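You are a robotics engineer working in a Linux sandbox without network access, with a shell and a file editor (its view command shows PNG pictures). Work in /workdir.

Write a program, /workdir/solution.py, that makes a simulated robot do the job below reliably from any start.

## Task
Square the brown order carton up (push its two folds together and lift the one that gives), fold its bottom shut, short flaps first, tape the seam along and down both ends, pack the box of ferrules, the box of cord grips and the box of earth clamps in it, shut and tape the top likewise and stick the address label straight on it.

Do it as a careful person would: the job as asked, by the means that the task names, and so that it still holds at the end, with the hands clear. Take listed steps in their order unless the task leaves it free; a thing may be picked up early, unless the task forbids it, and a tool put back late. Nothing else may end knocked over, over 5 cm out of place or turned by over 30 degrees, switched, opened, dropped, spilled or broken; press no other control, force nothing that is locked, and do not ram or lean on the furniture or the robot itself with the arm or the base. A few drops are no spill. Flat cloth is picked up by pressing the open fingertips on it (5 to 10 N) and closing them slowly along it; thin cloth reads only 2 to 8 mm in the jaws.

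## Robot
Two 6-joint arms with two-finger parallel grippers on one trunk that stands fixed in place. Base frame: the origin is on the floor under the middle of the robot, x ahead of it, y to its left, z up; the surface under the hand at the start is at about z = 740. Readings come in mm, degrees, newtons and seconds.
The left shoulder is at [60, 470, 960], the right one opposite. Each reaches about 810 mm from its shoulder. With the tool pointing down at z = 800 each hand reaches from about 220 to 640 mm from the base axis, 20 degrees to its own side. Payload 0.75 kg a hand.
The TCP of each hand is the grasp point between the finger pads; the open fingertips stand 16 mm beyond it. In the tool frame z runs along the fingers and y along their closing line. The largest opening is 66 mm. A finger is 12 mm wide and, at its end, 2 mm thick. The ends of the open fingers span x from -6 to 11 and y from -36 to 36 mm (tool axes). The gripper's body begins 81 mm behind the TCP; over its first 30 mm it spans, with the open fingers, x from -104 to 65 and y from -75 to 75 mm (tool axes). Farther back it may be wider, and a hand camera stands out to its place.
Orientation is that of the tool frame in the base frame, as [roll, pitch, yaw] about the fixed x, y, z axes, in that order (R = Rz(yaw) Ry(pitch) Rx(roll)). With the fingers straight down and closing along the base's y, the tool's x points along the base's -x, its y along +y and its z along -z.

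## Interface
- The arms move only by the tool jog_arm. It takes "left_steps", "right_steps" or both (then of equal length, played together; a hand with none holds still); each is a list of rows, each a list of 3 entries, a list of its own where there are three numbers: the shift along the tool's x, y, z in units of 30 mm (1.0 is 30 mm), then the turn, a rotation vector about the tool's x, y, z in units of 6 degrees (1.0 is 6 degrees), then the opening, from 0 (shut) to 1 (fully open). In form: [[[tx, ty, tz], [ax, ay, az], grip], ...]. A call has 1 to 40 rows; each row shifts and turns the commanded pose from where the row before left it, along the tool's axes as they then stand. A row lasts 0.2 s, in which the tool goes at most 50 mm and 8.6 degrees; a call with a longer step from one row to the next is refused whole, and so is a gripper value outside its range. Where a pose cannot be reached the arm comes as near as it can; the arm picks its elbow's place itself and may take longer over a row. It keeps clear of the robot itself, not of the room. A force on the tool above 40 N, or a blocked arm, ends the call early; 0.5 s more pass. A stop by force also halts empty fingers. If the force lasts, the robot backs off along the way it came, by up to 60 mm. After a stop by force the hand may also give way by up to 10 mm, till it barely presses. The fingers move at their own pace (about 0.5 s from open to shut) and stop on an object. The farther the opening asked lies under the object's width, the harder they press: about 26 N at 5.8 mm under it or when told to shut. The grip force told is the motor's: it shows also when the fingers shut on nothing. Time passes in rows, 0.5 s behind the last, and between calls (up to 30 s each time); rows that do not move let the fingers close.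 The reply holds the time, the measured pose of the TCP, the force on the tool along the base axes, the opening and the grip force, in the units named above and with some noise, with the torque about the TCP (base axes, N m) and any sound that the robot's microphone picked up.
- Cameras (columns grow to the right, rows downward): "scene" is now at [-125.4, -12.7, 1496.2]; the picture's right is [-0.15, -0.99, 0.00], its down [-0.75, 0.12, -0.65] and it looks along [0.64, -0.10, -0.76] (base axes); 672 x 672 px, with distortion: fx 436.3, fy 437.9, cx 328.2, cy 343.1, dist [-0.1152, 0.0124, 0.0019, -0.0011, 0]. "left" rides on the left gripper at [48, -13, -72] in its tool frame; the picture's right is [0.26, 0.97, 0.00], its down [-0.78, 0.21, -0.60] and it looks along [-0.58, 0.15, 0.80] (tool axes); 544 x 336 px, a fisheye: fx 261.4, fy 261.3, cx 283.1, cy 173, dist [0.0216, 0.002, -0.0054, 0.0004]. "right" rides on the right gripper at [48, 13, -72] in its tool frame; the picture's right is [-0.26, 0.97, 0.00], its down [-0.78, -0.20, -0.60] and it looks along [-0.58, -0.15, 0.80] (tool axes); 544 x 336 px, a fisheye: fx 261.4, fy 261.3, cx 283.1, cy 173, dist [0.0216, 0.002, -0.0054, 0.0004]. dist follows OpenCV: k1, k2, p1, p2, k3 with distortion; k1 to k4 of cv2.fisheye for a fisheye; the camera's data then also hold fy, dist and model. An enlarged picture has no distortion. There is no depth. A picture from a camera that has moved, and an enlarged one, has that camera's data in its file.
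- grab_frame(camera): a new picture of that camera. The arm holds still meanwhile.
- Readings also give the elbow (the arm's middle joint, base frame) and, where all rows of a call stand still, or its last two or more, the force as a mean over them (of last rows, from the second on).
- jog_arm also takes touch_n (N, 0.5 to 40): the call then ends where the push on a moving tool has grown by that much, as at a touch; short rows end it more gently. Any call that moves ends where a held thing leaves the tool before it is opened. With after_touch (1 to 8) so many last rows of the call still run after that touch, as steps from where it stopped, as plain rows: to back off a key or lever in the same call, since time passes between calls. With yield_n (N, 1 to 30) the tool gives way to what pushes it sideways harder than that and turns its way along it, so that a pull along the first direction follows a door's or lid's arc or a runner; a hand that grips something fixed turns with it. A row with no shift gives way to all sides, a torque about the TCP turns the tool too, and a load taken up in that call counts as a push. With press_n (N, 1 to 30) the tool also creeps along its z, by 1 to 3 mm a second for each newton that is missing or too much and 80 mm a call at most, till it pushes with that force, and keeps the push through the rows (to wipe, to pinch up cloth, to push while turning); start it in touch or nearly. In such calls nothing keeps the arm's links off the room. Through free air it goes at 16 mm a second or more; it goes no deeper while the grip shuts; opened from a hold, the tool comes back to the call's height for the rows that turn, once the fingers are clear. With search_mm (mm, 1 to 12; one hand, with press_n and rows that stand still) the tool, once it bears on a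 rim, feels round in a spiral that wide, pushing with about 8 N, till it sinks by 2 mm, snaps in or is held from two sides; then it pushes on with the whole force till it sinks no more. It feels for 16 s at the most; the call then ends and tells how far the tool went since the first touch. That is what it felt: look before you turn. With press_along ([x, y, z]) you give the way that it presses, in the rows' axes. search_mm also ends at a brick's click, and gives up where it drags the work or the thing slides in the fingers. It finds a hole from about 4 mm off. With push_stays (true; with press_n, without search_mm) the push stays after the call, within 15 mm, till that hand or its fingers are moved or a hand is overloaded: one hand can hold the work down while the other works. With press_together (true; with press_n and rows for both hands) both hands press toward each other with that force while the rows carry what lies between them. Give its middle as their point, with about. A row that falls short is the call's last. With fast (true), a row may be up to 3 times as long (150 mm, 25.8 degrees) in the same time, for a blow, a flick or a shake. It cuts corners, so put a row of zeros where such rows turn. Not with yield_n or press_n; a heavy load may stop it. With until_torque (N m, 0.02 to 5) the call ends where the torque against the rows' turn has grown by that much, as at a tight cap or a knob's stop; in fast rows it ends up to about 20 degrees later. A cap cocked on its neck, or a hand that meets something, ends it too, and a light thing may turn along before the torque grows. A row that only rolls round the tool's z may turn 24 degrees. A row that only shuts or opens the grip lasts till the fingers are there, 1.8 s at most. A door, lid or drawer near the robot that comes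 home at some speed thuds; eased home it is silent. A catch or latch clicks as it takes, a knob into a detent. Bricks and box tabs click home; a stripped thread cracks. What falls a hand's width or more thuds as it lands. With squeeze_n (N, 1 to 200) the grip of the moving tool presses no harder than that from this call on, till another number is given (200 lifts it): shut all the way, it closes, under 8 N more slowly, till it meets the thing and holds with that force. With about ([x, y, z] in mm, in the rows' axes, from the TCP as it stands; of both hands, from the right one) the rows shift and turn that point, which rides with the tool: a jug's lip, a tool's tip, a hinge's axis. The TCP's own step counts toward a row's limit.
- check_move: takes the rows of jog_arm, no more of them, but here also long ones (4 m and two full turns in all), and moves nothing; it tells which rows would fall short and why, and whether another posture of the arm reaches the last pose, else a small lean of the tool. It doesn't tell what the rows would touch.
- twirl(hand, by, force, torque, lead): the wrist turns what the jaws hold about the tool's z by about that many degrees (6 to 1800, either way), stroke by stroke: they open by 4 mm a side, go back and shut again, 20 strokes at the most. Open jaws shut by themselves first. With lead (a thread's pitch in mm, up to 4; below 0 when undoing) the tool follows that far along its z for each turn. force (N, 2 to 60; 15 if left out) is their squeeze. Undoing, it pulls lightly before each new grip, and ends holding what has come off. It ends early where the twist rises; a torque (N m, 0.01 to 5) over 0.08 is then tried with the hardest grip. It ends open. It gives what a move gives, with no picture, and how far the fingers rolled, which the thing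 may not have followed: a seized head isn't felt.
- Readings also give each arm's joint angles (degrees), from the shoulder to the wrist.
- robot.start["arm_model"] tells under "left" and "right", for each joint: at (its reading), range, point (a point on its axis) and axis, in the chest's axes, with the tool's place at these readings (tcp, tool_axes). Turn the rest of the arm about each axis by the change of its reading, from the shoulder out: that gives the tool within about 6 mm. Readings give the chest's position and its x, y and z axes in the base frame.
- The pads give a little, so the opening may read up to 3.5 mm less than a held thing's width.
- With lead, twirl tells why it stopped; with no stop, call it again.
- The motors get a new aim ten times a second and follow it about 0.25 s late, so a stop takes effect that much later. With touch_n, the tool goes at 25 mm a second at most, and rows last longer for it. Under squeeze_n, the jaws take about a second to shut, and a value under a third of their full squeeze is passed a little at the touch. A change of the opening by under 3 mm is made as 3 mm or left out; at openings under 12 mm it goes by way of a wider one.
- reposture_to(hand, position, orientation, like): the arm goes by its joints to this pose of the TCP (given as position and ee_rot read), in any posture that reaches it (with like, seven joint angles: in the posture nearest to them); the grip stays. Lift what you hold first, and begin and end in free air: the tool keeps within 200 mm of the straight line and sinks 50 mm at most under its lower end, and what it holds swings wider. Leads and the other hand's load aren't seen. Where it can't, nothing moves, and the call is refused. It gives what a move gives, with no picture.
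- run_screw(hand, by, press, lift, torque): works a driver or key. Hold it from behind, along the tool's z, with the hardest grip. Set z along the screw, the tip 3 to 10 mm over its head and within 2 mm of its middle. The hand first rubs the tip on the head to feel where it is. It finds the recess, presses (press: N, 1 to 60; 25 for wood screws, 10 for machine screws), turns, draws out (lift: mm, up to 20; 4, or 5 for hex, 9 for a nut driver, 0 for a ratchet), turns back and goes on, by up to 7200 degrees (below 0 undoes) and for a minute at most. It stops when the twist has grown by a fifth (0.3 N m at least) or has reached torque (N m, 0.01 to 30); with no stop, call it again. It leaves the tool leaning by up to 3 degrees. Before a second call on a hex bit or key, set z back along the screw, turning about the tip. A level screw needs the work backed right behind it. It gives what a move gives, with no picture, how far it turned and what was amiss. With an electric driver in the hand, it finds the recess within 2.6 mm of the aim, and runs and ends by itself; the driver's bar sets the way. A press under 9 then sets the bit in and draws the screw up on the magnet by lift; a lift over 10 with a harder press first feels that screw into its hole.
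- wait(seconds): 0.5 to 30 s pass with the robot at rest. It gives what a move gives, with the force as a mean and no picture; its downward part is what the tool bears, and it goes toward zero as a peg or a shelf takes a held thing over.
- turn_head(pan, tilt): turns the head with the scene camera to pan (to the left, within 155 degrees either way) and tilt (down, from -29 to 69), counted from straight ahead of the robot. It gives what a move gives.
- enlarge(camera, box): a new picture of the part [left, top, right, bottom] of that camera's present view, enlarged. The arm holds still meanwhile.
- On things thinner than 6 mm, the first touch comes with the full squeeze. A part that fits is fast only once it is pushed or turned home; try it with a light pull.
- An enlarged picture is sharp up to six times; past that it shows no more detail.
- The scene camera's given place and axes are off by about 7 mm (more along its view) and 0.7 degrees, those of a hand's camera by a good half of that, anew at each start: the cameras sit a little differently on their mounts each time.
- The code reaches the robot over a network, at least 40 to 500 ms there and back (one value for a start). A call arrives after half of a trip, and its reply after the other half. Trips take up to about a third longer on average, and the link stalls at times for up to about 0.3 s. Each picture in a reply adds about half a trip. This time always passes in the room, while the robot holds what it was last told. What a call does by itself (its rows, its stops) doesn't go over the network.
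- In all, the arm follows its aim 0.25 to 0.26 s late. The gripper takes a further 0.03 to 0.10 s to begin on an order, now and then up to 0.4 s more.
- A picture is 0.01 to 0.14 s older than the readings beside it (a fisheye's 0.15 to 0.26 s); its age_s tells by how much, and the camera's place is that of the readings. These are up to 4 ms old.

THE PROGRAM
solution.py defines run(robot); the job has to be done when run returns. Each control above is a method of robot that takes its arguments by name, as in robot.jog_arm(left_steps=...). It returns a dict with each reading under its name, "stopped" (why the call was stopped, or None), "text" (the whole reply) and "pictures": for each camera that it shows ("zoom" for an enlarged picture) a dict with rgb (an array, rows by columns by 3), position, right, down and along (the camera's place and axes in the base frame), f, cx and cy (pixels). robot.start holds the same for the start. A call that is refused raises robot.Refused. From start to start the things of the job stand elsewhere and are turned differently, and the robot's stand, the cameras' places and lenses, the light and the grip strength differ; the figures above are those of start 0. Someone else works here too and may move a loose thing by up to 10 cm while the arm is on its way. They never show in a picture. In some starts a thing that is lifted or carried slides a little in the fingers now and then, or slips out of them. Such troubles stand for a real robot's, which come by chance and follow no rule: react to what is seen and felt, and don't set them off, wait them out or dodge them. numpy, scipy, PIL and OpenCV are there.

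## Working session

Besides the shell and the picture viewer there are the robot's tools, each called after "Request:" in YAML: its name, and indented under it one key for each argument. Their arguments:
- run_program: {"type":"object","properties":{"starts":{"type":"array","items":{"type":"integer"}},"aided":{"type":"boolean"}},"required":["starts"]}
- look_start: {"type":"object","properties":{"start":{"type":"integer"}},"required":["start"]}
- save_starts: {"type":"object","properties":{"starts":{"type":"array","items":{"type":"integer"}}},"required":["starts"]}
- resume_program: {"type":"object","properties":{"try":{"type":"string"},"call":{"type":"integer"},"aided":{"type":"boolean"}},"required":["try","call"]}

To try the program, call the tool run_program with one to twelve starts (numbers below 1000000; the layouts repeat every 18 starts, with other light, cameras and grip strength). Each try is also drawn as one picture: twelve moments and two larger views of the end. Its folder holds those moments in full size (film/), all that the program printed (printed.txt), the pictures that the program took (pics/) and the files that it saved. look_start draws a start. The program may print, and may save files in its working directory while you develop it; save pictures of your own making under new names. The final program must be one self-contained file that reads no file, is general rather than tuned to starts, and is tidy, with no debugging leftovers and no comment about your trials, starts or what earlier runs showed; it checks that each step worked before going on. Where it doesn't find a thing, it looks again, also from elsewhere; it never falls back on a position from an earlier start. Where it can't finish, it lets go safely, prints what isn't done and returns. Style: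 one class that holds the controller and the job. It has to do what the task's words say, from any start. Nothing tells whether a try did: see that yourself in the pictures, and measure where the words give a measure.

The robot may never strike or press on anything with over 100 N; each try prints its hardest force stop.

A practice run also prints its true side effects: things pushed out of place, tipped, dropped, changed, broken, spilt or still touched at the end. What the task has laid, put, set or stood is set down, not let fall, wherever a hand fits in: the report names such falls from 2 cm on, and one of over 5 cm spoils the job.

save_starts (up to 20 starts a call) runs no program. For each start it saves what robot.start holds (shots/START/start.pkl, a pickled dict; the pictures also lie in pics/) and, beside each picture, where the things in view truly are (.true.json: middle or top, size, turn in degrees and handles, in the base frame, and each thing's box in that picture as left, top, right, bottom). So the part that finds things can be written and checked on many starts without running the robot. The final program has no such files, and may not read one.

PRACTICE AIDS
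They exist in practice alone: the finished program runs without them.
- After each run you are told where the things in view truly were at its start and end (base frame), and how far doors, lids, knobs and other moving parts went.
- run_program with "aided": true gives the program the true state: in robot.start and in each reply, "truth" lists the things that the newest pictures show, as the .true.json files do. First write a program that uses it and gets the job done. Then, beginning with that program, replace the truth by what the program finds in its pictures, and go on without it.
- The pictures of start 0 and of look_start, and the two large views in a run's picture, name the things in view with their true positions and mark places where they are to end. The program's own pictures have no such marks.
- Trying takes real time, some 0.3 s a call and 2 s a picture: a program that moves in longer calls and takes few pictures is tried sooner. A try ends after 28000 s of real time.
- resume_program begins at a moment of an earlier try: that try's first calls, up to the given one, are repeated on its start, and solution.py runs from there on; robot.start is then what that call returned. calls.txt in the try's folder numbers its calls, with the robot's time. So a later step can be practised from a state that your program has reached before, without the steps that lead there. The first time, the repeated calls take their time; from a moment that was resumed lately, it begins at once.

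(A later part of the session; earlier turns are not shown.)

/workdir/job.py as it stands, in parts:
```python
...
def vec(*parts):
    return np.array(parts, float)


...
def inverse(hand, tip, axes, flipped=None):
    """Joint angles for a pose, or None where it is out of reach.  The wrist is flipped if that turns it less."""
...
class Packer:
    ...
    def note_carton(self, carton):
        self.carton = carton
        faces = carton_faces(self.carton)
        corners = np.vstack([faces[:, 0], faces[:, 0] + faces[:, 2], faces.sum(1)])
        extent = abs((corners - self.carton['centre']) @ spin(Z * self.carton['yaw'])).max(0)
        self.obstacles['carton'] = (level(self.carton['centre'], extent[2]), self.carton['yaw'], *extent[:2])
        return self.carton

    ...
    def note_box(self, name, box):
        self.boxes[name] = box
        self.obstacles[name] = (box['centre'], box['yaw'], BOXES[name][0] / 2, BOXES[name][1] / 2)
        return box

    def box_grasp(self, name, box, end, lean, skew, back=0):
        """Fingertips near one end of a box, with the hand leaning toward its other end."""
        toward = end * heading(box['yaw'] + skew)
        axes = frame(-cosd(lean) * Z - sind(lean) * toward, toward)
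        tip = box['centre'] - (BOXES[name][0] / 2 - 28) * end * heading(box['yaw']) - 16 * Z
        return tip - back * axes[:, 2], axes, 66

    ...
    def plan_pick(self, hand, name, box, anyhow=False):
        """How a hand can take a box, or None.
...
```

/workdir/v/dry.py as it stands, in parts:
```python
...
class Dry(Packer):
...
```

```bash
cd /workdir
for s in 49 54 55 57 58 59 65 66 67 69; do echo $s $(grep "label up" runs/105_start$s/log.txt | sed 's/array//g; s/  */ /g; s/#[0-9]* label//' | sed -n '2p;3p;4p' | cut -c1-90); done; cd v; cat > t6.py <<'EOF'
from jit import *
d=Dry(6); n='cord grips'; b=dict(centre=vec(436,97,789),yaw=0); d.note_carton(dict(d.carton,lie='upright',angle=92,yaw=0,centre=vec(330,-203,0))); d.note_box(n,b)
for x in (432,436,440):
  b['centre'][0]=x; ch=d.plan_pick('right',n,b); print(x,ch)
  for back in (0,13,26,40,55,70) if ch else ():
    p=d.box_grasp(n,b,*ch,back); print(back,p[0],inverse('right',*p[:2]))
EOF
python3 t6.py; ls ../runs/106_start72/pics | tail -3; sed -n '225,240p' ../runs/106_start72/calls.txt | cut -c1-100
```

```text
49 up 48 (([-13.7, 33.2]), 3.7) true (([-5.8, 33.9, 36. ]), -4.8, 27) up 0 (([ 0.2, 31.1]), -2.8) true (([-1.4, 31.6, 0. ]), -2.8, 0) up 0 (([ 0.9, 33.7]), -2.4) true (([-0.5, 34.2, 0. ]), -2.4, 0)
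54 up 48 (([-16.8, 30.6]), 1.1) true (([-6.1, 35.8, 36. ]), -2.9, 27) up 0 (([-2.7, 30.3]), -1.4) true (([-0.8, 34.9, 0. ]), -0.9, 0) up 0 (([-5.8, 32.9]), 0.1) true (([-4.1, 37.5, 0. ]), 0.6, 0)
55 up 48 (([-13.7, 33.4]), 1.7) true (([-5.6, 35.6, 37. ]), -4.1, 27) up 0 (([-0.4, 31.1]), -3.4) true (([-1. , 32.2, 0. ]), -3.1, 0) up 0 (([-1.9, 32.4]), -2.9) true (([-2.3, 33.5, 0. ]), -2.6, 0)
57 up 48 (([-14.3, 32.6]), 3.1) true (([-1.5, 32.2, 35. ]), -3.0, 27) up 0 (([ 0.2, 31.5]), -0.9) true (([ 2.7, 30.8, 0. ]), 0.0, 0) up 0 (([-0.1, 32.4]), -0.7) true (([ 2.3, 31.5, 0. ]), 0.0, 0)
58 up 48 (([-9.4, 34.1]), 2.0) true (([-2.9, 36.4, 42. ]), -2.7, 26) up 0 (([-0.7, 34.3]), -4.1) true (([ 0.4, 35. , 0. ]), -3.7, 0) up 0 (([-1.3, 35.1]), -3.7) true (([-0.5, 36.7, 0. ]), -3.4, 0)
59 up 48 (([-13.3, 38.6]), 3.2) true (([-11. , 30.9, 40. ]), -3.8, 27) up 0 (([-3.1, 38.5]), -1.8) true (([-6.8, 29.5, 0. ]), -2.8, 0) up 0 (([-3.4, 38.1]), -1.8) true (([-7.1, 29. , 0. ]), -2.8, 0)
65 up 48 (([-13. , 37.6]), 2.1) true (([-6.5, 45.8, 38. ]), -2.6, 27) up 0 (([-1.6, 35. ]), -3.9) true (([-2.9, 41.2, 0. ]), -2.6, 0) up 0 (([-1.6, 35.4]), -4.1) true (([-3. , 42.6, 0. ]), -2.6, 0)
66 up 48 (([-11.2, 38. ]), 6.2) true (([-5.6, 39. , 38. ]), -0.8, 27) up 0 (([-0.5, 33.6]), -2.1) true (([-3.1, 34.2, 0. ]), -0.8, 0) up 0 (([-0.2, 33.4]), -2.2) true (([-3. , 33.9, 0. ]), -0.8, 0)
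67 up 48 (([-10.8, 34.3]), 4.3) true (([-5.5, 35.9, 40. ]), -2.7, 26) up 0 (([-1.8, 33.8]), -2.6) true (([-3.2, 34.2, 0. ]), -2.7, 0) up 0 (([-2.2, 33.9]), -2.6) true (([-3.5, 34.2, 0. ]), -2.7, 0)
69 up 48 (([-10.5, 32.3]), 5.2) true (([ 3.3, 35.9, 36. ]), -3.1, 27) up 0 (([ 3. , 32.3]), -2.0) true (([ 7.3, 36.4, 0. ]), -1.1, 0) up 0 (([ 4.8, 32.9]), -2.0) true (([10. , 37.1, 0. ]), -0.9, 0)
432 None
436 None
440 None
770_zoom.png
771_zoom.json
771_zoom.png
225 472.6 s enlarge
226 474.1 s reposture_to
227 474.9 s reposture_to
228 481.9 s jog_arm
229 482.0 s enlarge
230 483.6 s jog_arm
231 485.1 s jog_arm
232 486.3 s jog_arm
233 487.9 s jog_arm
234 489.7 s jog_arm
235 491.1 s jog_arm
236 493.0 s jog_arm
237 493.8 s reposture_to
238 494.7 s reposture_to
239 502.1 s jog_arm
240 502.2 s enlarge
```

```bash
cd /workdir; ls; wc -l src/*.py job.py solution.py; cat build.sh; cat src/j_pack.py
```

```text
__pycache__
build.sh
ck
dev.py
dev_solution.py
harness.py
job.py
lg
mont.py
pics
runs
shots
solution.py
src
src_bak097
src_bak104
src_bak106
start0
states
t1.py
tapelib.py
v
   277 src/a_head.py
   280 src/b_motion.py
   168 src/c_calib.py
   110 src/d_vision.py
   156 src/e_survey.py
   130 src/f_square.py
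   137 src/g_flaps.py
   188 src/h_tape.py
   121 src/i_turn.py
   166 src/j_pack.py
   100 src/k_label.py
    60 src/z_run.py
  1893 job.py
  1893 solution.py
  5679 total
#!/bin/sh
cd /workdir; cat src/[a-z]_*.py > job.py

    # ------------------------------------------------------------------ packing

    def see_box(self, name):
        """A box where it was last seen, or else anywhere round about, or from above in the carton or the tray."""
        best = None
        known, tray, carton = self.boxes.get(name), self.tray['centre'], self.carton['centre']
        searches = [(tray, self.tray['yaw'] + 90, 115, 16, False), (known['centre'] if known else tray, 0, 190, 88, False)]
        if known:
            searches = [(known['centre'], known['yaw'], 15, 8, False), *searches,
                        (carton, 0, 190, 88, False), (carton, 0, 130, 88, True), (tray, 0, 130, 88, True)]
        for centre, yaw, reach, swing, by_hand in searches[:1] if self.abroad() else searches:
            view = self.look_by_hand(centre) if by_hand else self.look(level(centre, 780), 100 + reach)
            box = self.find_box(view, name, vec(*centre[:2], yaw), reach, swing)
            best = box if best is None or box['quality'] > best['quality'] else best
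            if best['quality'] > 0.55:
                break
        if best['quality'] < (0.55 if self.abroad() else 0.35):
            raise RuntimeError(f'the box of {name} is not to be seen')
        return self.note_box(name, best)

    def note_box(self, name, box):
        self.boxes[name] = box
        self.obstacles[name] = (box['centre'], box['yaw'], BOXES[name][0] / 2, BOXES[name][1] / 2)
        return box

    def box_grasp(self, name, box, end, lean, skew, back=0):
        """Fingertips near one end of a box, with the hand leaning toward its other end."""
        toward = end * heading(box['yaw'] + skew)
        axes = frame(-cosd(lean) * Z - sind(lean) * toward, toward)
        tip = box['centre'] - (BOXES[name][0] / 2 - 28) * end * heading(box['yaw']) - 16 * Z
        return tip - back * axes[:, 2], axes, 66

    def packing_way(self, hand, name, carton):
        """Poses down to where a box is let go and up again, with the cameras threaded in between the flaps.

        The outer boxes go in with the hand rolled, and each shoves those before it up to the near end.
        """
        def pose(along, across, z, lean):
            return (level(carton['centre'] - along * ahead - across * side, z),
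                    spin(roll * left) @ frame(-cosd(lean) * Z - sind(lean) * side, side))

        def shaft(along):
            return [pose(share * along, *rest) for share, *rest in (
                (0.8, middle, 985, 28), (0.8, middle + 3, 925, 22), (0.9, 29, 870, 16), (0.95, 29, 838, 17), (1, 29, 806, 25))]

        down, shove, end, roll = {'ferrules': (38, 40, 40, 14), 'cord grips': (-21, 20, 13, 0),
                                  'earth clamps': (-39, -26, -41, -14)}[name]
        ahead = heading(carton['yaw'])
        left = np.cross(Z, ahead)
        side, middle = SIDE[hand] * left, BOXES[name][0] / 2 - 28
        return shaft(down) + [pose(shove, 29, 804, 25), pose(end, 29, 804, 25), pose(end, 29, 783, 28)], shaft(end)[::-1]

    def plan_pick(self, hand, name, box, anyhow=False):
        """How a hand can take a box, or None.

        Only a box that is taken squarely and with the hand leaning well over can go into the carton.
        """
        choices = [(end, lean, skew) for leans in ((34, 40, 46), (20, 5))[:1 + anyhow]
                   for skew in ((0, 12, -12, 24, -24) if anyhow else (0,)) for end in (1, -1) for lean in leans]
        return self.best_posture(hand, ((choice, [self.box_grasp(name, box, *choice, back) for back in (0, 70)])
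                                        for choice in choices), ignore=(name,))

    def can_pick(self, hand, name, box, spare):
        """Whether a hand could take a box for packing even if that lay somewhat off."""
        return all(self.plan_pick(hand, name, dict(box, centre=box['centre'] + spare * heading(-angle * SIDE[hand])))
                   for angle in (55, 145, 235, 325))

    def reaches_carton(self, hand, carton, margin=0):
        carton = dict(carton, centre=carton['centre'] + margin * heading(-60 * SIDE[hand]))
        return all(inverse(hand, *pose) is not None for name in BOXES for pose in self.packing_way(hand, name, carton)[0])

    def take_box(self, hand, name, anyhow=False):
        def plan(box):
            choice[:] = self.plan_pick(hand, name, box, anyhow) or ()
            if not choice:
                raise RuntimeError(f'the box of {name} is out of reach')
            return {hand: self.box_grasp(name, box, *choice, 70)}

        choice = []
        box = self.approach(lambda: self.see_box(name), plan)
        tip, axes, _ = self.box_grasp(name, box, *choice)
        self.move(12, **{hand: (tip - 26 * axes[:, 2], axes)})
        self.settle(hand)
        self.move(8, **{hand: (tip, axes)})
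        self.grip(hand, 0, 4)
        if not BOXES[name][2] - 6 < self.width(hand) < BOXES[name][1] + 5 + abs(choice[2]) / 3:
            self.grip(hand, 66)
            self.move(15, **{hand: (tip - 70 * axes[:, 2], axes)})
            raise RuntimeError(f'the box of {name} was missed')
        self.holding[hand] = (name, tip, axes)
        del self.obstacles[name]
        hull = lattice(np.linspace(-0.5, 0.5, 7), np.linspace(-0.5, 0.5, 4), (-1, 0)) * BOXES[name]
        self.carried[hand] = (box['centre'] + hull @ spin(Z * box['yaw']).T - tip) @ axes
        self.move(12, **{hand: (tip + 70 * Z, axes)})

    def set_box_down(self, hand, tip, axes):
        self.travel(**{hand: (tip + 70 * Z, axes, 0)})
        if self.width(hand) > 20:
            self.move(8, rest=2, **{hand: (tip, axes)})
            self.grip(hand, 66)
            self.move(15, **{hand: (tip - 70 * axes[:, 2], axes)})
        self.empty(hand)

    def put_in(self, hand, name):
        carton = self.approach(self.locate, lambda carton: {hand: (*self.packing_way(hand, name, carton)[0][0], 0)}, self.carton)
        way, back = self.packing_way(hand, name, carton)
        for count, pose in enumerate(way[1:], 1):
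            if self.width(hand) < 20:
                self.move(12, **{hand: way[count - 1::-1]})
                self.empty(hand)
                raise RuntimeError(f'the box of {name} has slipped out')
            self.move(10 if count < 3 else 6, **{hand: pose})
            if self.miss(hand)[2] > (10 if count < 5 else 22):
                back = way[count - 1::-1]
                if self.pose(hand)[0][2] < TABLE + 88:
                    break
                self.move(12, **{hand: back})
                raise RuntimeError(f'the box of {name} does not go in')
        self.grip(hand, min(66, BOXES[name][1] + 7), 4)
        self.empty(hand)
        self.packed.append(name)
        self.move(10, **{hand: back})

    def hand_over(self, name, taker):
        """Moves a box to a free spot of the table or the tray where a hand can take it for packing."""
        giver = next((hand for hand in SIDE if self.plan_pick(hand, name, self.boxes[name], True)), 'left')
        self.take_box(giver, name, True)
        _, tip, axes = self.holding[giver]
        box, size = self.boxes[name], BOXES[name]
        footprint = lattice(np.linspace(-0.5, 0.5, 7), (-0.5, 0, 0.5), (-1,)) * size
        spots = lattice(np.arange(self.near + 70, 560, 12), np.arange(-150, 151, 12), (TABLE + size[2],))
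        spots = sorted(spots, key=lambda spot: norm(spot[:2] - (self.near + 120, 0)))
        for spare, spot, turn in itertools.product((11, 6), spots, (0, 15, -15, 30, -30, 45, -45, 60, -60, 90, -90)):
            base = spot + footprint @ spin(Z * (box['yaw'] + turn)).T
            on_tray = np.all(abs((base - self.tray['centre']) @ spin(Z * self.tray['yaw']))[:, :2] < (132, 58))
            if self.gap(base, ('tray',) * int(on_tray)) < 14:
                continue
            moved = dict(box, centre=spot + 4 * on_tray * Z, yaw=box['yaw'] + turn)
            pose = moved['centre'] + spin(Z * turn) @ (tip - box['centre']), spin(Z * turn) @ axes
            poses = [(pose[0] + shift, pose[1], 66) for shift in (25 * Z, 70 * Z - 10 * SIDE[giver] * Y, -70 * pose[1][:, 2])]
            if (in_reach(giver, pose[0] - 3 * Z, pose[1]) and self.best_posture(giver, [(pose, poses)])
                    and self.can_pick(taker, name, moved, spare)):
                self.set_box_down(giver, *pose)
                self.note_box(name, moved)
                self.park()
                return
        raise RuntimeError(f'there is no room to hand the box of {name} over')

    def pack(self, name):
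        if name in self.packed:
            return
        carton, box = self.locate(), self.see_box(name)
        if np.all(abs((box['centre'] - carton['centre']) @ carton_axes(carton))[:2] < (90, 60)):
            self.packed.append(name)
            del self.obstacles[name]
            return
        beside_tray = dict(carton, yaw=0, centre=vec(self.nearest_x(), min(-40, self.tray_edge() - 86), 0))
        hand = 'left' if self.reaches_carton('left', beside_tray, 12) else 'right'
        if not self.reaches_carton(hand, carton, 3):
            self.shift(beside_tray['centre'] if hand == 'left' else self.turning_site()[0], 0, 9)
        if not self.can_pick(hand, name, box, 2):
            self.hand_over(name, hand)
        self.take_box(hand, name)
        self.put_in(hand, name)
        self.park()
```

```bash
cd /workdir; cat src/k_label.py; cat src/z_run.py
```

```text
    # ------------------------------------------------------------------ the label

    def see_label(self):
        for views in self.looks(self.label['centre'], 150, 280):
            label = self.find_label(views)
            if label:
                self.label = label
                self.mark_obstacles()
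                return label
        raise RuntimeError('the label is not to be seen')

    def see_over_lid(self, up):
        """The label where it is on the lid or at a height above it, or None."""
        top, _, _ = self.lid()
        grid = top + up * Z + lattice(np.arange(-110, 110), np.arange(-90, 110), (0,)).reshape(220, 200, 3)
        white = self.colours(self.plan_view([self.look(top, 170)], grid))['white']
        for patch in self.blobs(white, grid, 2500, bridge=7, thin=7):
            middle, yaw, length, width = self.rectangle(patch)
            if 70 < length < 115 and 50 < width < 80:
                return {'centre': middle, 'yaw': yaw}
        return None

    def label_grasp(self, label, turn, tilt, back=0, up=0):
        """The left fingertips on the near left corner of a label, one above it and one below."""
        along = heading(label['yaw'] + turn)
        tip = label['centre'] - 36 * heading(label['yaw']) + 16 * heading(label['yaw'] + 90) - back * along + up * Z
        return tip, frame(cosd(tilt) * along - sind(tilt) * Z, np.cross(Z, along))

    def take_label(self, spot):
        """Peels the label off its feeder, and returns how the hand is turned against it."""
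        def clear(label, turn, tilt, ways, ignore):
            return self.best_posture('left', [(turn, [(*self.label_grasp(label, turn, tilt, *way), 24) for way in ways])], ignore)

        def plan(label):
            grasp[:] = next(((turn, tilt) for tilt in (25, 32) for turn in (-35, -45, -25, -55, -15, -65, -5)
                             if clear(label, turn, tilt, ((0, 0), (50, 10)), ('feeder',))
                             and clear(spot, turn, 14, ((0, 7), (0, 80), (20 - turn / 3.5, 10)), ('carton',))), ())
            if not grasp:
                raise RuntimeError('the label is out of reach')
            return {'left': (*self.label_grasp(label, *grasp, 50, 10), 24)}

        grasp = []
        label = self.approach(self.see_label, plan)
        tip, axes = self.label_grasp(label, *grasp)
        self.move(8, left=(tip, axes))
        self.grip('left', 0, 4)
        self.holding['left'] = ('label', tip, axes)
        self.move(10, left=[(tip + up * Z - back * heading(label['yaw']), axes) for back, up in ((10, 15), (60, 60), (70, 130))])
        self.carried['left'] = (lattice((-14, 86), (-48, 16), (0, -45)) @ spin(label['yaw'] * Z).T) @ axes
        return grasp[0]

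    def dab_pose(self, spot, along, across, up):
        """The right hand's open fingertips over a label, 56 apart along it."""
        left = heading(spot['yaw'] + 90)
        return (spot['centre'] + along * heading(spot['yaw']) + across * left + up * Z,
                frame(-cosd(15) * Z + sind(15) * left, -left), 54)

    def lay_label(self, spot):
        """Lays the label down with the left hand, and pins it with the right one while the left lets go."""
        turn = self.take_label(spot)
        self.travel(left=(*self.label_grasp(spot, turn, 14, up=80), 0))
        self.move(6, rest=2, left=self.label_grasp(spot, turn, 14, up=55))
        self.settle('left')
        if not self.see_over_lid(48):
            self.empty('left')
            raise RuntimeError('the label was missed')
        self.move(5, rest=2, left=self.label_grasp(spot, turn, 14, up=7))
        self.travel(right=(*self.dab_pose(spot, 26, -6, 50)[:2], 30))
        self.settle('right')
        self.move(8, right=self.dab_pose(spot, 26, -6, 9)[:2])
        self.move(3, rest=2, right=(*self.dab_pose(spot, 26, -6, 1)[:2], 30, -4 * Z))
        self.grip('left', 12)
        self.empty('left')
        self.move(6, left=[self.label_grasp(spot, turn, 14, back - turn / 3.5, up) for back, up in ((20, 10), (26, 65))])
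        self.move(8, right=self.dab_pose(spot, 26, -6, 50)[:2])
        self.park()

    def stick_label(self):
        self.locate()
        top, _, left = self.lid()
        label = self.see_over_lid(0)
        if not label:
            self.lay_label({'centre': top + 33 * left, 'yaw': self.carton['yaw']})
            label = self.see_over_lid(0)
        if not label:
            raise RuntimeError('the label is not on the carton')
        self.travel(right=self.dab_pose(label, 13, 0, 45))
        self.settle('right')
        for along, across in itertools.product((13, -13), (0, -21, 21)):
            over = self.dab_pose(label, along, across, 12)
            self.move(8, right=over)
            self.move(4, rest=2, right=(*self.dab_pose(label, along, across, 1), -4.5 * Z))
            self.move(6, rest=0, right=over)
        self.move(12, right=self.dab_pose(label, -13, 21, 60))
        self.park()
        self.locate()
        label = self.see_over_lid(0)
        if not label or abs(wrap(label['yaw'] - self.carton['yaw'], 180)) > 8:
            raise RuntimeError('the label is not straight on the carton')

    # ------------------------------------------------------------------ the job

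    def empty(self, hand):
        self.holding[hand] = None
        self.carried[hand], self.lever[hand], self.load[hand] = np.zeros((0, 3)), np.zeros(3), (np.zeros(3), 0)

    def let_go(self):
        """Backs both hands off, puts down what they hold and parks them."""
        for hand in SIDE:
            tip, axes = self.pose(hand)
            opening = 0 if self.holding[hand] else min(66, self.width(hand) + 12)
            ways = [(tip + back * axes[:, 2] + up * Z, axes, opening) for back, up in ((-40, 70), (-50, 20), (0, 50))]
            for attempt in [functools.partial(self.move, **{hand: way}) for way in ways if tip[2] < 1000]:
                if self.attempt(attempt):
                    break
        for hand, held in self.holding.items():
            if held:
                self.attempt(self.put_gun_back if held == 'gun' else functools.partial(self.set_box_down, hand, *held[1:]))
        for hand in SIDE:
            self.attempt(functools.partial(self.park, hand))

    def attempt(self, action):
        try:
            action()
        except (RuntimeError, self.robot.Refused) as trouble:
            print(trouble)
            return False
        return True

    def close_top(self):
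        self.shift(self.taping_site(), TAPING_YAW, 24)
        self.fold_flaps()

    def steps(self):
        def taping(face):
            return [(f'taping one end of its {face}', functools.partial(self.tape, True)), ('turning it round', self.turn_round),
                    (f'taping the other end of its {face}', functools.partial(self.tape, False))]

        return [('finding the things', self.survey), ('squaring the carton up', self.square),
                ('standing it bottom up', self.stand), ('folding its bottom', self.fold_flaps), *taping('bottom'),
                ('turning it over', self.turn_over),
                *[(f'packing the {name}', functools.partial(self.pack, name)) for name in BOXES],
                ('folding its top', self.close_top), *taping('top'), ('sticking the label on', self.stick_label)]

    def work(self):
        steps = self.steps()
        for done, (_, step) in enumerate(steps):
            for _ in range(3):
                if not any(self.holding.values()) and self.attempt(step):
                    break
                self.let_go()
            else:
                print('Not done: ' + ', '.join(name for name, _ in steps[done:]))
                return
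        print('The carton is packed, taped and labelled.')


def run(robot):
    Packer(robot).work()
```

```bash
cd /workdir; cat src/b_motion.py; cat v/dry.py | head -120; cat v/jit.py; cat v/dryall.sh
```

```text
class Packer:
    """The controller of both arms, what it sees, and the job.  A step that fails raises RuntimeError."""

    def __init__(self, robot):
        self.robot = robot
        self.now = robot.start
        self.offset = {hand: np.zeros(6) for hand in SIDE}
        self.trim = {hand: np.zeros(6) for hand in SIDE}
        self.slack = {hand: np.zeros(6) for hand in SIDE}
        self.aim = {hand: self.joints(hand) for hand in SIDE}
        self.goal = {hand: (self.joints(hand), 66.0, np.zeros(3)) for hand in SIDE}
        self.adrift = set(SIDE)
        self.carried = {hand: np.zeros((0, 3)) for hand in SIDE}
        self.lever = {hand: np.zeros(3) for hand in SIDE}
        self.load = {hand: (np.zeros(3), 0) for hand in SIDE}
        self.holding = dict.fromkeys(SIDE)
        self.boxes, self.packed = {}, []
        self.near = 200
        self.scene_error = np.zeros(6)
        self.tint = np.ones(3)
        self.card_hue = 33.2
        self.obstacles = {'platform': (vec(-325, 0, 833), 0, 500, 900), 'unknown': (vec(600, 0, 862), 0, 400, 900)}

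    # ------------------------------------------------------------------ moving the arms

    def joints(self, hand):
        return np.delete(self.now[hand + '_joint angles'], 2) + self.offset[hand]

    def pose(self, hand):
        return forward(hand, self.joints(hand))

    def target(self, hand):
        return forward(hand, self.goal[hand][0])

    def width(self, hand):
        return self.now[hand + '_grip_width']

    def deflection(self, hand, q, force):
        """How far the soft joints give under the arm's weight, its load and a push at the end of its lever."""
        tip, axes, points, directions = arm_chain(hand, q)
        middle, weight = self.load[hand]
        torques = sum(np.cross(directions, tip + axes @ place - points) @ push
                      for place, push in ((self.lever[hand], force), (middle, weight * Z), (-130 * Z, 4.7 * Z)))
        torques[1] += np.cross(directions[1], points[2] - points[1]) @ Z * 9.5
        return SAG + np.degrees(torques / 1000 / STIFFNESS)

    def miss(self, hand):
        """How far the end of the hand's lever is from where it should be."""
        (tip, axes), (to, onto) = self.pose(hand), self.target(hand)
        return tip - to + (axes - onto) @ self.lever[hand]

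    def plan_rows(self, hand, path):
        """Rows along a path of (joints, opening, force), whether each is too long, and the state after it."""
        aim, slack = self.aim[hand], self.slack[hand]
        q, _, force = self.goal[hand]
        last = q + self.deflection(hand, q, force)
        rows = []
        for step in path:
            give = self.deflection(hand, step[0], step[2])
            loaded = step[0] + give
            slack = np.clip(slack + (loaded - last) / 0.08, -1, 1)
            before, (tip, axes) = aim, forward(hand, aim)
            aim, last = loaded - self.offset[hand] + self.trim[hand] + (FRICTION + DRAG * abs(give)) * slack, loaded
            aim[4] = np.copysign(max(abs(aim[4]), 2), aim[4])
            to, onto = forward(hand, aim)
            shift, turn = axes.T @ (to - onto @ TIP - tip) + TIP, turn_of(axes.T @ onto)
            most = 2 if aim[4] * before[4] < 0 else 12
            long = norm(shift) > 49 or norm(turn) > 8.5 or np.delete(abs(aim - before), 4).max() > most
            rows.append(([(shift / 30).tolist(), (turn / 6).tolist(), float(np.clip(step[1] / 66, 0, 1))], long, step, aim, slack))
        return rows

    def play(self, paths):
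        """Runs joint paths together.  False where a force or a limit ended them early."""
        count = max(map(len, paths.values()))
        paths = {hand: path + path[-1:] * (count - len(path)) for hand, path in paths.items()}
        while count:
            rows = {hand: self.plan_rows(hand, path[:40]) for hand, path in paths.items()}
            steps = {hand + '_steps': [row[0] for row in planned] for hand, planned in rows.items()}
            long = [i for planned in rows.values() for i, row in enumerate(planned) if row[1]]
            if long:
                self.split_row(paths, min(long))
                count += 1
                if count > 600:
                    raise RuntimeError('a move could not be cut into rows')
                continue
            self.now = self.robot.jog_arm(**steps)
            text = self.now['text']
            stopped = bool(self.now['stopped']) or 'out of reach' in text
            done = min(count, 40)
            if stopped:
                row = re.search(r'row (\d+)', text)
                done = int(np.clip(int(row.group(1)), 1, done)) if row else done
            for hand, planned in rows.items():
                self.goal[hand], self.aim[hand], self.slack[hand] = planned[done - 1][2:]
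            if stopped:
                self.adrift.update(paths)
                if 'held thing left' not in text:
                    self.aim.update({hand: self.joints(hand) - self.offset[hand] for hand in paths})
                    self.goal.update({hand: (self.joints(hand), self.goal[hand][1], np.zeros(3)) for hand in paths})
                    return False
            paths = {hand: path[done:] for hand, path in paths.items()}
            count -= done
        return True

    def split_row(self, paths, index):
        for hand, path in paths.items():
            before = path[index - 1] if index else (self.aim[hand] + self.offset[hand] - self.trim[hand],
                                                    self.goal[hand][1], np.zeros(3))
            path.insert(index, tuple((a + b) / 2 for a, b in zip(before, path[index])))

    def move(self, speed=12, turn=5, rest=1, left=None, right=None):
        """Straight moves through waypoints (fingertips, axes[, opening[, force]]); None keeps a part."""
        ways = {hand: way if isinstance(way, list) else [way]
                for hand, way in (('left', left), ('right', right)) if way is not None}
        last = {hand: (*self.target(hand), *self.goal[hand][1:]) for hand in ways}
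        paths = {hand: [] for hand in ways}
        for i in range(max(map(len, ways.values()))):
            ends = {}
            for hand, way in ways.items():
                given = (*way[min(i, len(way) - 1)], None, None)
                ends[hand] = [old if new is None else new for old, new in zip(last[hand][:3], given)]
                ends[hand].append(np.zeros(3) if given[3] is None else given[3])
            count = int(np.ceil(max(max(norm(end[0] - last[hand][0]) / speed, norm(end[3] - last[hand][3]) / 3,
                                        norm(turn_of(end[1] @ last[hand][1].T)) / turn, 1)
                                    for hand, end in ends.items())))
            for (hand, end), part in itertools.product(ends.items(), np.arange(1, count + 1) / count):
                tip, axes, opening, force = last[hand]
                axes = spin(part * turn_of(end[1] @ axes.T)) @ axes
                q = nearest(hand, tip + part * (end[0] - tip), axes, (paths[hand] or [self.goal[hand]])[-1][0])
                if q is None:
                    raise RuntimeError(f'the {hand} hand cannot reach {np.round(end[0])}')
                paths[hand].append((q, opening + part * (end[2] - opening), force + part * (end[3] - force)))
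            last = ends
        if not self.play({hand: path + path[-1:] * rest for hand, path in paths.items()}):
            raise RuntimeError('a hand was stopped')

    def feel(self, hand, pose, way):
        """Presses lightly on a face that should be at a pose, and returns how much farther along a way it is."""
        for depth in (3, 6, 9, 12):
            self.move(3, rest=2, **{hand: (pose[0] + depth * way, pose[1])})
            if self.miss(hand) @ way < -2.2:
                break
        return (self.pose(hand)[0] - pose[0]) @ way

    def grip(self, hand, opening, rows=3):
        q, _, force = self.goal[hand]
        return self.play({hand: [(q, opening, force)] * rows})

    def settle(self, *hands, within=1.8):
        """Makes up for what is left of sag and friction, with the hands in free air."""
        for _ in range(3):
            off = [hand for hand in hands if norm(self.pose(hand)[0] - self.target(hand)[0]) > within]
            if not off:
                break
            for hand in off:
                error = self.goal[hand][0] - self.joints(hand)
                self.trim[hand] += 0.8 * error
                self.slack[hand] = np.where(abs(error) > 0.12, np.sign(error), self.slack[hand])
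            self.play({hand: [self.goal[hand]] * 2 for hand in off})

    def anchor(self, hand):
        """Gives the arm an absolute command, so that later rows start from a known one."""
        read = self.joints(hand) - self.offset[hand]
        tip, axes = forward(hand, read)
        try:
            self.now = self.robot.reposture_to(
                hand=hand, position=(tip - axes @ TIP).tolist(), like=np.insert(read, 2, 0).tolist(),
                orientation=Rotation.from_matrix(axes).as_euler('xyz', degrees=True).tolist())
        except self.robot.Refused:
            return
        self.aim[hand] = read
        self.adrift.discard(hand)

    # ------------------------------------------------------------------ free ways

    def body(self, hand, q, opening):
        """Points on a hand, its load and the underside of its forearm."""
        tip, axes, joints, _ = arm_chain(hand, q)
        points = np.vstack([hand_hull(hand, round(opening)), self.carried[hand]]) @ axes.T + tip
        return np.vstack([points, np.linspace(joints[2], joints[3], 6) - 35 * Z])

    def gap(self, points, ignore=()):
        """The least distance of some points from the things."""
        least = np.inf
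        for name, (top, yaw, half_length, half_width) in self.obstacles.items():
            if name not in ignore:
                local = (points - top) @ spin(Z * yaw)
                gaps = np.c_[abs(local[:, :2]) - (half_length, half_width), local[:, 2]]
                least = min(least, (np.linalg.norm(np.maximum(gaps, 0), axis=1) + np.minimum(gaps.max(1), 0)).min())
        return least

    def clearance(self, hand, q, opening, ignore=()):
        """The least distance of an arm from the table, the things and the other arm."""
        points = self.body(hand, q, opening)
        other = 'left' if hand == 'right' else 'right'
        return min(points[:, 2].min() - TABLE, self.gap(points, ignore),
                   cdist(points, self.body(other, *self.goal[other][:2])).min() - 20)

    def route(self, hand, end, opening):
        """The shortest clear way of the joints, straight or by way of raised postures."""
        start = self.goal[hand][0]
        need = min(15, *(self.clearance(hand, q, opening) - 3 for q in (start, end)))

        def raised(q):
            tip, axes = forward(hand, q)
            found = [nearest(hand, tip + lift * Z + aside * SIDE[hand] * Y, axes, q)
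                     for lift, aside in ((50, 0), (110, 0), (180, 0), (260, 0), (110, 80), (200, 120))]
            found = [q for q in found if q is not None]
            return [[]] + [[q] for q in found + [q - vec(0, back, 0, 0, 0, 0) for back in (12, 26) if len(found) < 4]]

        ways = [[start, *first, *middle, *second, end]
                for first, second, middle in itertools.product(raised(start), raised(end), ([], [PARK]))]
        for way in sorted(ways, key=lambda way: np.max(abs(np.diff(way, axis=0)) / JOINT_STEP, axis=1).sum()):
            path = [q for a, b in zip(way, way[1:]) for q in joint_line(a, b, 0.8 if self.holding[hand] else 1)]
            if all(self.clearance(hand, q, opening) >= need for q in path):
                return path
        raise RuntimeError(f'no clear way for the {hand} hand')

    def travel(self, **ends):
        """Takes hands through free air to (fingertips, axes, opening[, flipped wrist]) or (joints, opening)."""
        for _ in range(3):
            paths = {}
            for hand, end in ends.items():
                q, opening = end if len(end) == 2 else (inverse(hand, end[0], end[1], *end[3:]), end[2])
                if q is None:
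                    raise RuntimeError(f'the {hand} hand cannot reach {np.round(end[0])}')
                path = self.route(hand, q, max(opening, self.goal[hand][1]))
                if hand in self.adrift or any(step[4] * self.goal[hand][0][4] < 0 for step in path):
                    self.anchor(hand)
                self.trim[hand] = np.zeros(6)
                paths[hand] = [(step, opening, np.zeros(3)) for step in path + path[-1:]]
            if self.play(paths):
                self.adrift.update(hand for hand in ends if norm(self.pose(hand)[0] - self.target(hand)[0]) > 7)
                return
            if 'out of reach' not in self.now['text']:
                break
        raise RuntimeError('a hand was stopped on its way')

    def approach(self, find, plan, seen=None):
        """Takes hands to the poses planned for a thing, and anew if it has been moved meanwhile.

        Hands that hide the thing make way for a clear look.
        """
        thing = seen or find()
        for _ in range(3):
            ends, before, hidden = plan(thing), thing, False
            self.travel(**ends)
            try:
                thing = find()
            except RuntimeError:
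                self.park(*ends)
                thing, hidden = find(), True
            if norm(thing['centre'] - before['centre']) < 10 and abs(wrap(thing['yaw'] - before['yaw'], 180)) < 7:
                if hidden:
                    self.travel(**ends)
                self.settle(*ends)
                return thing
        raise RuntimeError('a thing does not stay where it is seen')

    def abroad(self, *hands):
        return [hand for hand in hands or SIDE if norm(self.goal[hand][0] - PARK) > 1]

    def park(self, *hands):
        if self.abroad(*hands):
            self.travel(**{hand: (PARK, 0 if self.holding[hand] else 66) for hand in self.abroad(*hands)})

    def best_posture(self, hand, choices, ignore=()):
        """The first choice whose poses (fingertips, axes, opening) are all in reach and clear, else the clearest."""
        best = None
        for choice, poses in choices:
            joints = [inverse(hand, *pose[:2]) for pose in poses]
            if any(q is None or q[4] * np.sign(joints[0][4]) < 10 or q[2] < 25 for q in joints):
                continue
            gap = min(self.clearance(hand, q, pose[2], ignore) for q, pose in zip(joints, poses))
            if gap >= 8:
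                return choice
            if gap > 0 and (best is None or gap > best[0]):
                best = (gap, choice)

import sys; sys.path.insert(0,'/workdir')
from job import *
import pickle, traceback, copy, time
np.set_printoptions(precision=0,suppress=True,linewidth=200)
LAY=pickle.load(open('/workdir/v/layouts.pkl','rb'))
LAY[4]['near']=300; LAY[15]['carton'].update(centre=vec(510,-223,0),yaw=-10)
import os; V=os.environ.get('V')
class R:
    class Refused(Exception): pass
    start={h+'_joint angles':np.insert(PARK,2,0) for h in SIDE}
    def wait(s,seconds): return s.start
class Dry(Packer):
    def __init__(s,n):
        super().__init__(R()); L=copy.deepcopy(LAY[n]); s.L=L; s.adrift=set()
        for k in('gun','tray','label','near','far','carton'): setattr(s,k,L[k])
        del s.obstacles['unknown']; s.obstacles.update(L['obstacles'])
        if 'cloth' in s.obstacles: s.obstacles['cloth']=(level(s.obstacles['cloth'][0],832),0,142,128)
        if not any('leaflet' in k for k in s.obstacles) or n==17:
            s.far=max(s.carton['centre'][0]+190,600)
            for back in (0,30,60,90): s.obstacles[f'leaflet {back}']=(vec(s.far+back+60,s.tray['centre'][1]-200,800+2.3*back),0,60,212)
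        s.gun_home=s.gun; s.mark_obstacles(); s.note_carton(s.carton); s.overview={'position':vec(-125,-12,1496)}; s.rows=0; s.low={}; s.w={}
        if len(L['boxes'])<3: L['boxes']={k:dict(centre=level(s.tray['centre']+e*92*heading(s.tray['yaw']),744+BOXES[k][2]),yaw=s.tray['yaw']+90) for k,e in zip(BOXES,(-1,0,1))}
        for k in BOXES: s.note_box(k,L['boxes'][k])
    def joints(s,h): return s.goal[h][0] if hasattr(s,'goal') else PARK
    def width(s,h): return s.w.get(h,22)
    def play(s,paths,**o):
        s.rows+=max(map(len,paths.values()))+3
        for h,p in paths.items():
            last=s.goal[h][0]
            for q,w,f in p:
                tip,ax,J,_=arm_chain(h,q); P=np.vstack([hand_hull(h,round(w)),s.carried[h]])@ax.T+tip
                for name,(top,yaw,a,b) in s.obstacles.items():
                    if name=='carton' or name==getattr(s,'taking',0): continue
                    l=(P-top)@spin(Z*yaw); g=np.c_[abs(l[:,:2])-(a,b),l[:,2]]; d=(np.linalg.norm(np.maximum(g,0),axis=1)+np.minimum(g.max(1),0)).min()
                    if d<6 and not(name=='tray' and (d>3 or s.holding[h])):
                        k=h[0]+':'+name[:4]; s.low[k]=min(s.low.get(k,99),round(d))
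                        if V and d<1: i=(np.linalg.norm(np.maximum(g,0),axis=1)+np.minimum(g.max(1),0)).argmin(); print('        hit',k,round(d),(P[i]-tip)@ax,P[i])
                if abs(q-last).max()>26: s.low[h[0]+':jump']=max(s.low.get(h[0]+':jump',0),round(abs(q-last).max()))
                if q[2]<20: s.low[h[0]+':q3']=round(min(s.low.get(h[0]+':q3',99),q[2]))
                last=q
            s.goal[h]=p[-1]
            if V: print('   ',traceback.extract_stack()[-3].name,traceback.extract_stack()[-3].lineno,h[0],len(p),forward(h,last)[0],last)
        return True
    def settle(s,*h,**k): pass
    def anchor(s,h): pass
    def feel(s,h,p,w): s.move(**{h:p}); return 0
    def look(s,*a): pass
    def locate(s,*states,loose=None,reach=0,swing=0,**e): return s.note_carton({**s.carton,**e,**(states[0] if states else {})})
    def see_gun(s): s.w['right']=22; return s.gun
    def see_label(s):
        if norm(s.goal['left'][0]-PARK)>1:
            e=s.overview['position']; P=s.body('left',*s.goal['left'][:2]); P=on_height(e,P-e,815); L=(P-s.label['centre'])@spin(Z*s.label['yaw'])
            s.low['hide']=round(np.max(abs(L[:,:2])-(50,32),axis=1).min())
        return s.label
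    def take_label(s,spot): r=super().take_label(spot); s.low['turn']=r; s.low['tilt']=round(np.degrees(np.arcsin(-s.holding['left'][2][2,2]))); s.got=1; return r
    def see_over_lid(s,up): return hasattr(s,'got') and dict(centre=s.lid()[0]+33*s.lid()[2],yaw=s.carton['yaw'])
    def see_hold(s):
        s.show_gun()
    def see_tape(s,r): s.n=getattr(s,'n',0)+1; return s.n%2!=1
    def see_flap(s,f,a,b): s.park('right'); s.note_carton(s.carton); return s.carton['flaps'][f]
    def see_box(s,n): s.w={h:BOXES[n][1] for h in SIDE}; return s.note_box(n,s.boxes.get(n) or s.L['boxes'][n])
    def put_in(s,h,n): s.low['by']=h[0]; super().put_in(h,n)
    def turning_site(s): t=time.time(); r=super().turning_site(); s.low['site']=(*[int(x) for x in r[0][:2]],r[1],round(time.time()-t,1)); return r
    def take_box(s,h,n,*a): s.taking=n; super().take_box(h,n,*a)
    def taped(s,*a): return np.zeros(3)
    def hand_over(s,n,h): t=time.time(); super().hand_over(n,h); s.low['over']=(*[int(x) for x in s.boxes[n]['centre']],round(s.boxes[n]['yaw']),round(time.time()-t,1))
if __name__=='__main__':
  for n in map(int,sys.argv[1:]) if sys.argv[1:] else range(18):
    d=Dry(n); out=[]; t=time.time()
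    for i,(name,f) in enumerate(d.steps()[1:]):
        d.low={}; V=os.environ.get('V')==str(i+1)
        try: f()
        except RuntimeError as e:
            tb=[x for x in traceback.extract_tb(e.__traceback__) if x.name not in('move','travel','route','<module>','approach','roll','park')]
            out.append(f'[{i+1} FAIL {tb[-1].name}:{tb[-1].lineno} {e}]')
            if i+1<4: break
            for h in SIDE: d.goal[h]=(PARK,66,np.zeros(3)); d.empty(h)
            d.mark_obstacles()
            if i+1 in(4,12): d.carton['flaps']=[90]*4
            if i+1 in(5,13): d.carton['yaw']=-10
            if i+1==7: d.carton.update(lie='upright',flaps=[0]*4,centre=vec(385,d.tray_edge()-192,0))
        skip={**dict.fromkeys((4,6,12,14),('r:roll','r:hand')),15:('l:feed',)}.get(i+1,())
        low={k:v for k,v in d.low.items() if not any(x in k for x in skip)}
        if low: out.append(f'{i+1}:'+','.join(f'{k}={v}' for k,v in low.items()))
    print(n,f'{d.rows*.2:.0f}s/{time.time()-t:.0f}',' '.join(out),flush=True)
from dry import *
import dry
class J(Dry):
    def __init__(s,n,seed):
        s.r=r=np.random.default_rng(1000*n+seed); keep=copy.deepcopy(LAY[n]); L=LAY[n]
        def j(t,mm=7,deg=2,d=None):
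            t['centre']=t['centre']+(vec(*r.uniform(-mm,mm,2),0) if d is None else d); t['yaw']+=r.uniform(-deg,deg)
        d=vec(*r.uniform(-7,7,2),0); j(L['tray'],d=d)
        for b in L['boxes'].values(): j(b,d=d+vec(*r.uniform(-2,2,2),0))
        j(L['gun'],9,4); j(L['label']); j(L['carton']); L['near']+=r.uniform(-6,8)
        super().__init__(n); LAY[n]=keep; s.moved=0
    def park(s,*h): super().park(*h); s.moved=1
    def locate(s,*states,loose=None,reach=0,swing=0,**e):
        c={**s.carton,**e,**(states[0] if states else {})}
        if s.moved and not s.abroad():
            k=1 if states or e.get('centre') is not None else .5
            c=dict(c,centre=c['centre']+k*vec(*s.r.normal(0,3,2),0),yaw=c['yaw']+k*s.r.normal(0,1.5))
            if c['angle']>60: c['angle']=s.r.uniform(86,94)
        s.moved=0
        return s.note_carton(c)
    def see_hold(s):
        s.show_gun(); s.set_hold(vec(s.r.uniform(-44,-34),-17,s.r.uniform(-15,-7)),s.r.uniform(37,45))
    def see_box(s,n):
        b=super().see_box(n)
        if not s.abroad(): b=s.note_box(n,dict(b,centre=b['centre']+vec(*s.r.normal(0,1,2),0)))
        return b
if __name__=='__main__':
  for seed in map(int,sys.argv[1].split(',')):
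   for n in map(int,sys.argv[2:]) if sys.argv[2:] else range(18):
    d=J(n,seed); out=[]
    for i,(name,f) in enumerate(d.steps()[1:]):
        d.low={}; dry.V=os.environ.get('V')==str(i+1)
        try: f()
        except RuntimeError as e:
            tb=[x for x in traceback.extract_tb(e.__traceback__) if x.name not in('move','travel','route','<module>','approach','roll','park')]
            out.append(f"[{i+1} FAIL {tb[-1].name}:{tb[-1].lineno} {e} {d.carton['centre'][:2]} {d.carton['yaw']:.0f}]"); break
        skip={**dict.fromkeys((4,6,12,14),('r:roll','r:hand')),15:('l:feed',)}.get(i+1,())
        low={k:v for k,v in d.low.items() if ':' in k and not any(x in k for x in skip) and (v<1 or 'jump' in k or 'q3' in k and v<14)}
        if low: out.append(f'{i+1}:'+','.join(f'{k}={v}' for k,v in low.items()))
    if out: print(n,f's{seed}',' '.join(out),flush=True)
cd /workdir; ./build.sh; cd v; (python3 dry.py 0 1 2 3 4 5 6 7 8 > d1.txt 2>&1 & python3 dry.py 9 10 11 12 13 14 15 16 17 > d2.txt 2>&1; wait); cat d1.txt d2.txt | sed 's/hand cannot reach/!/g; s/the //g' | cut -c1-330
```

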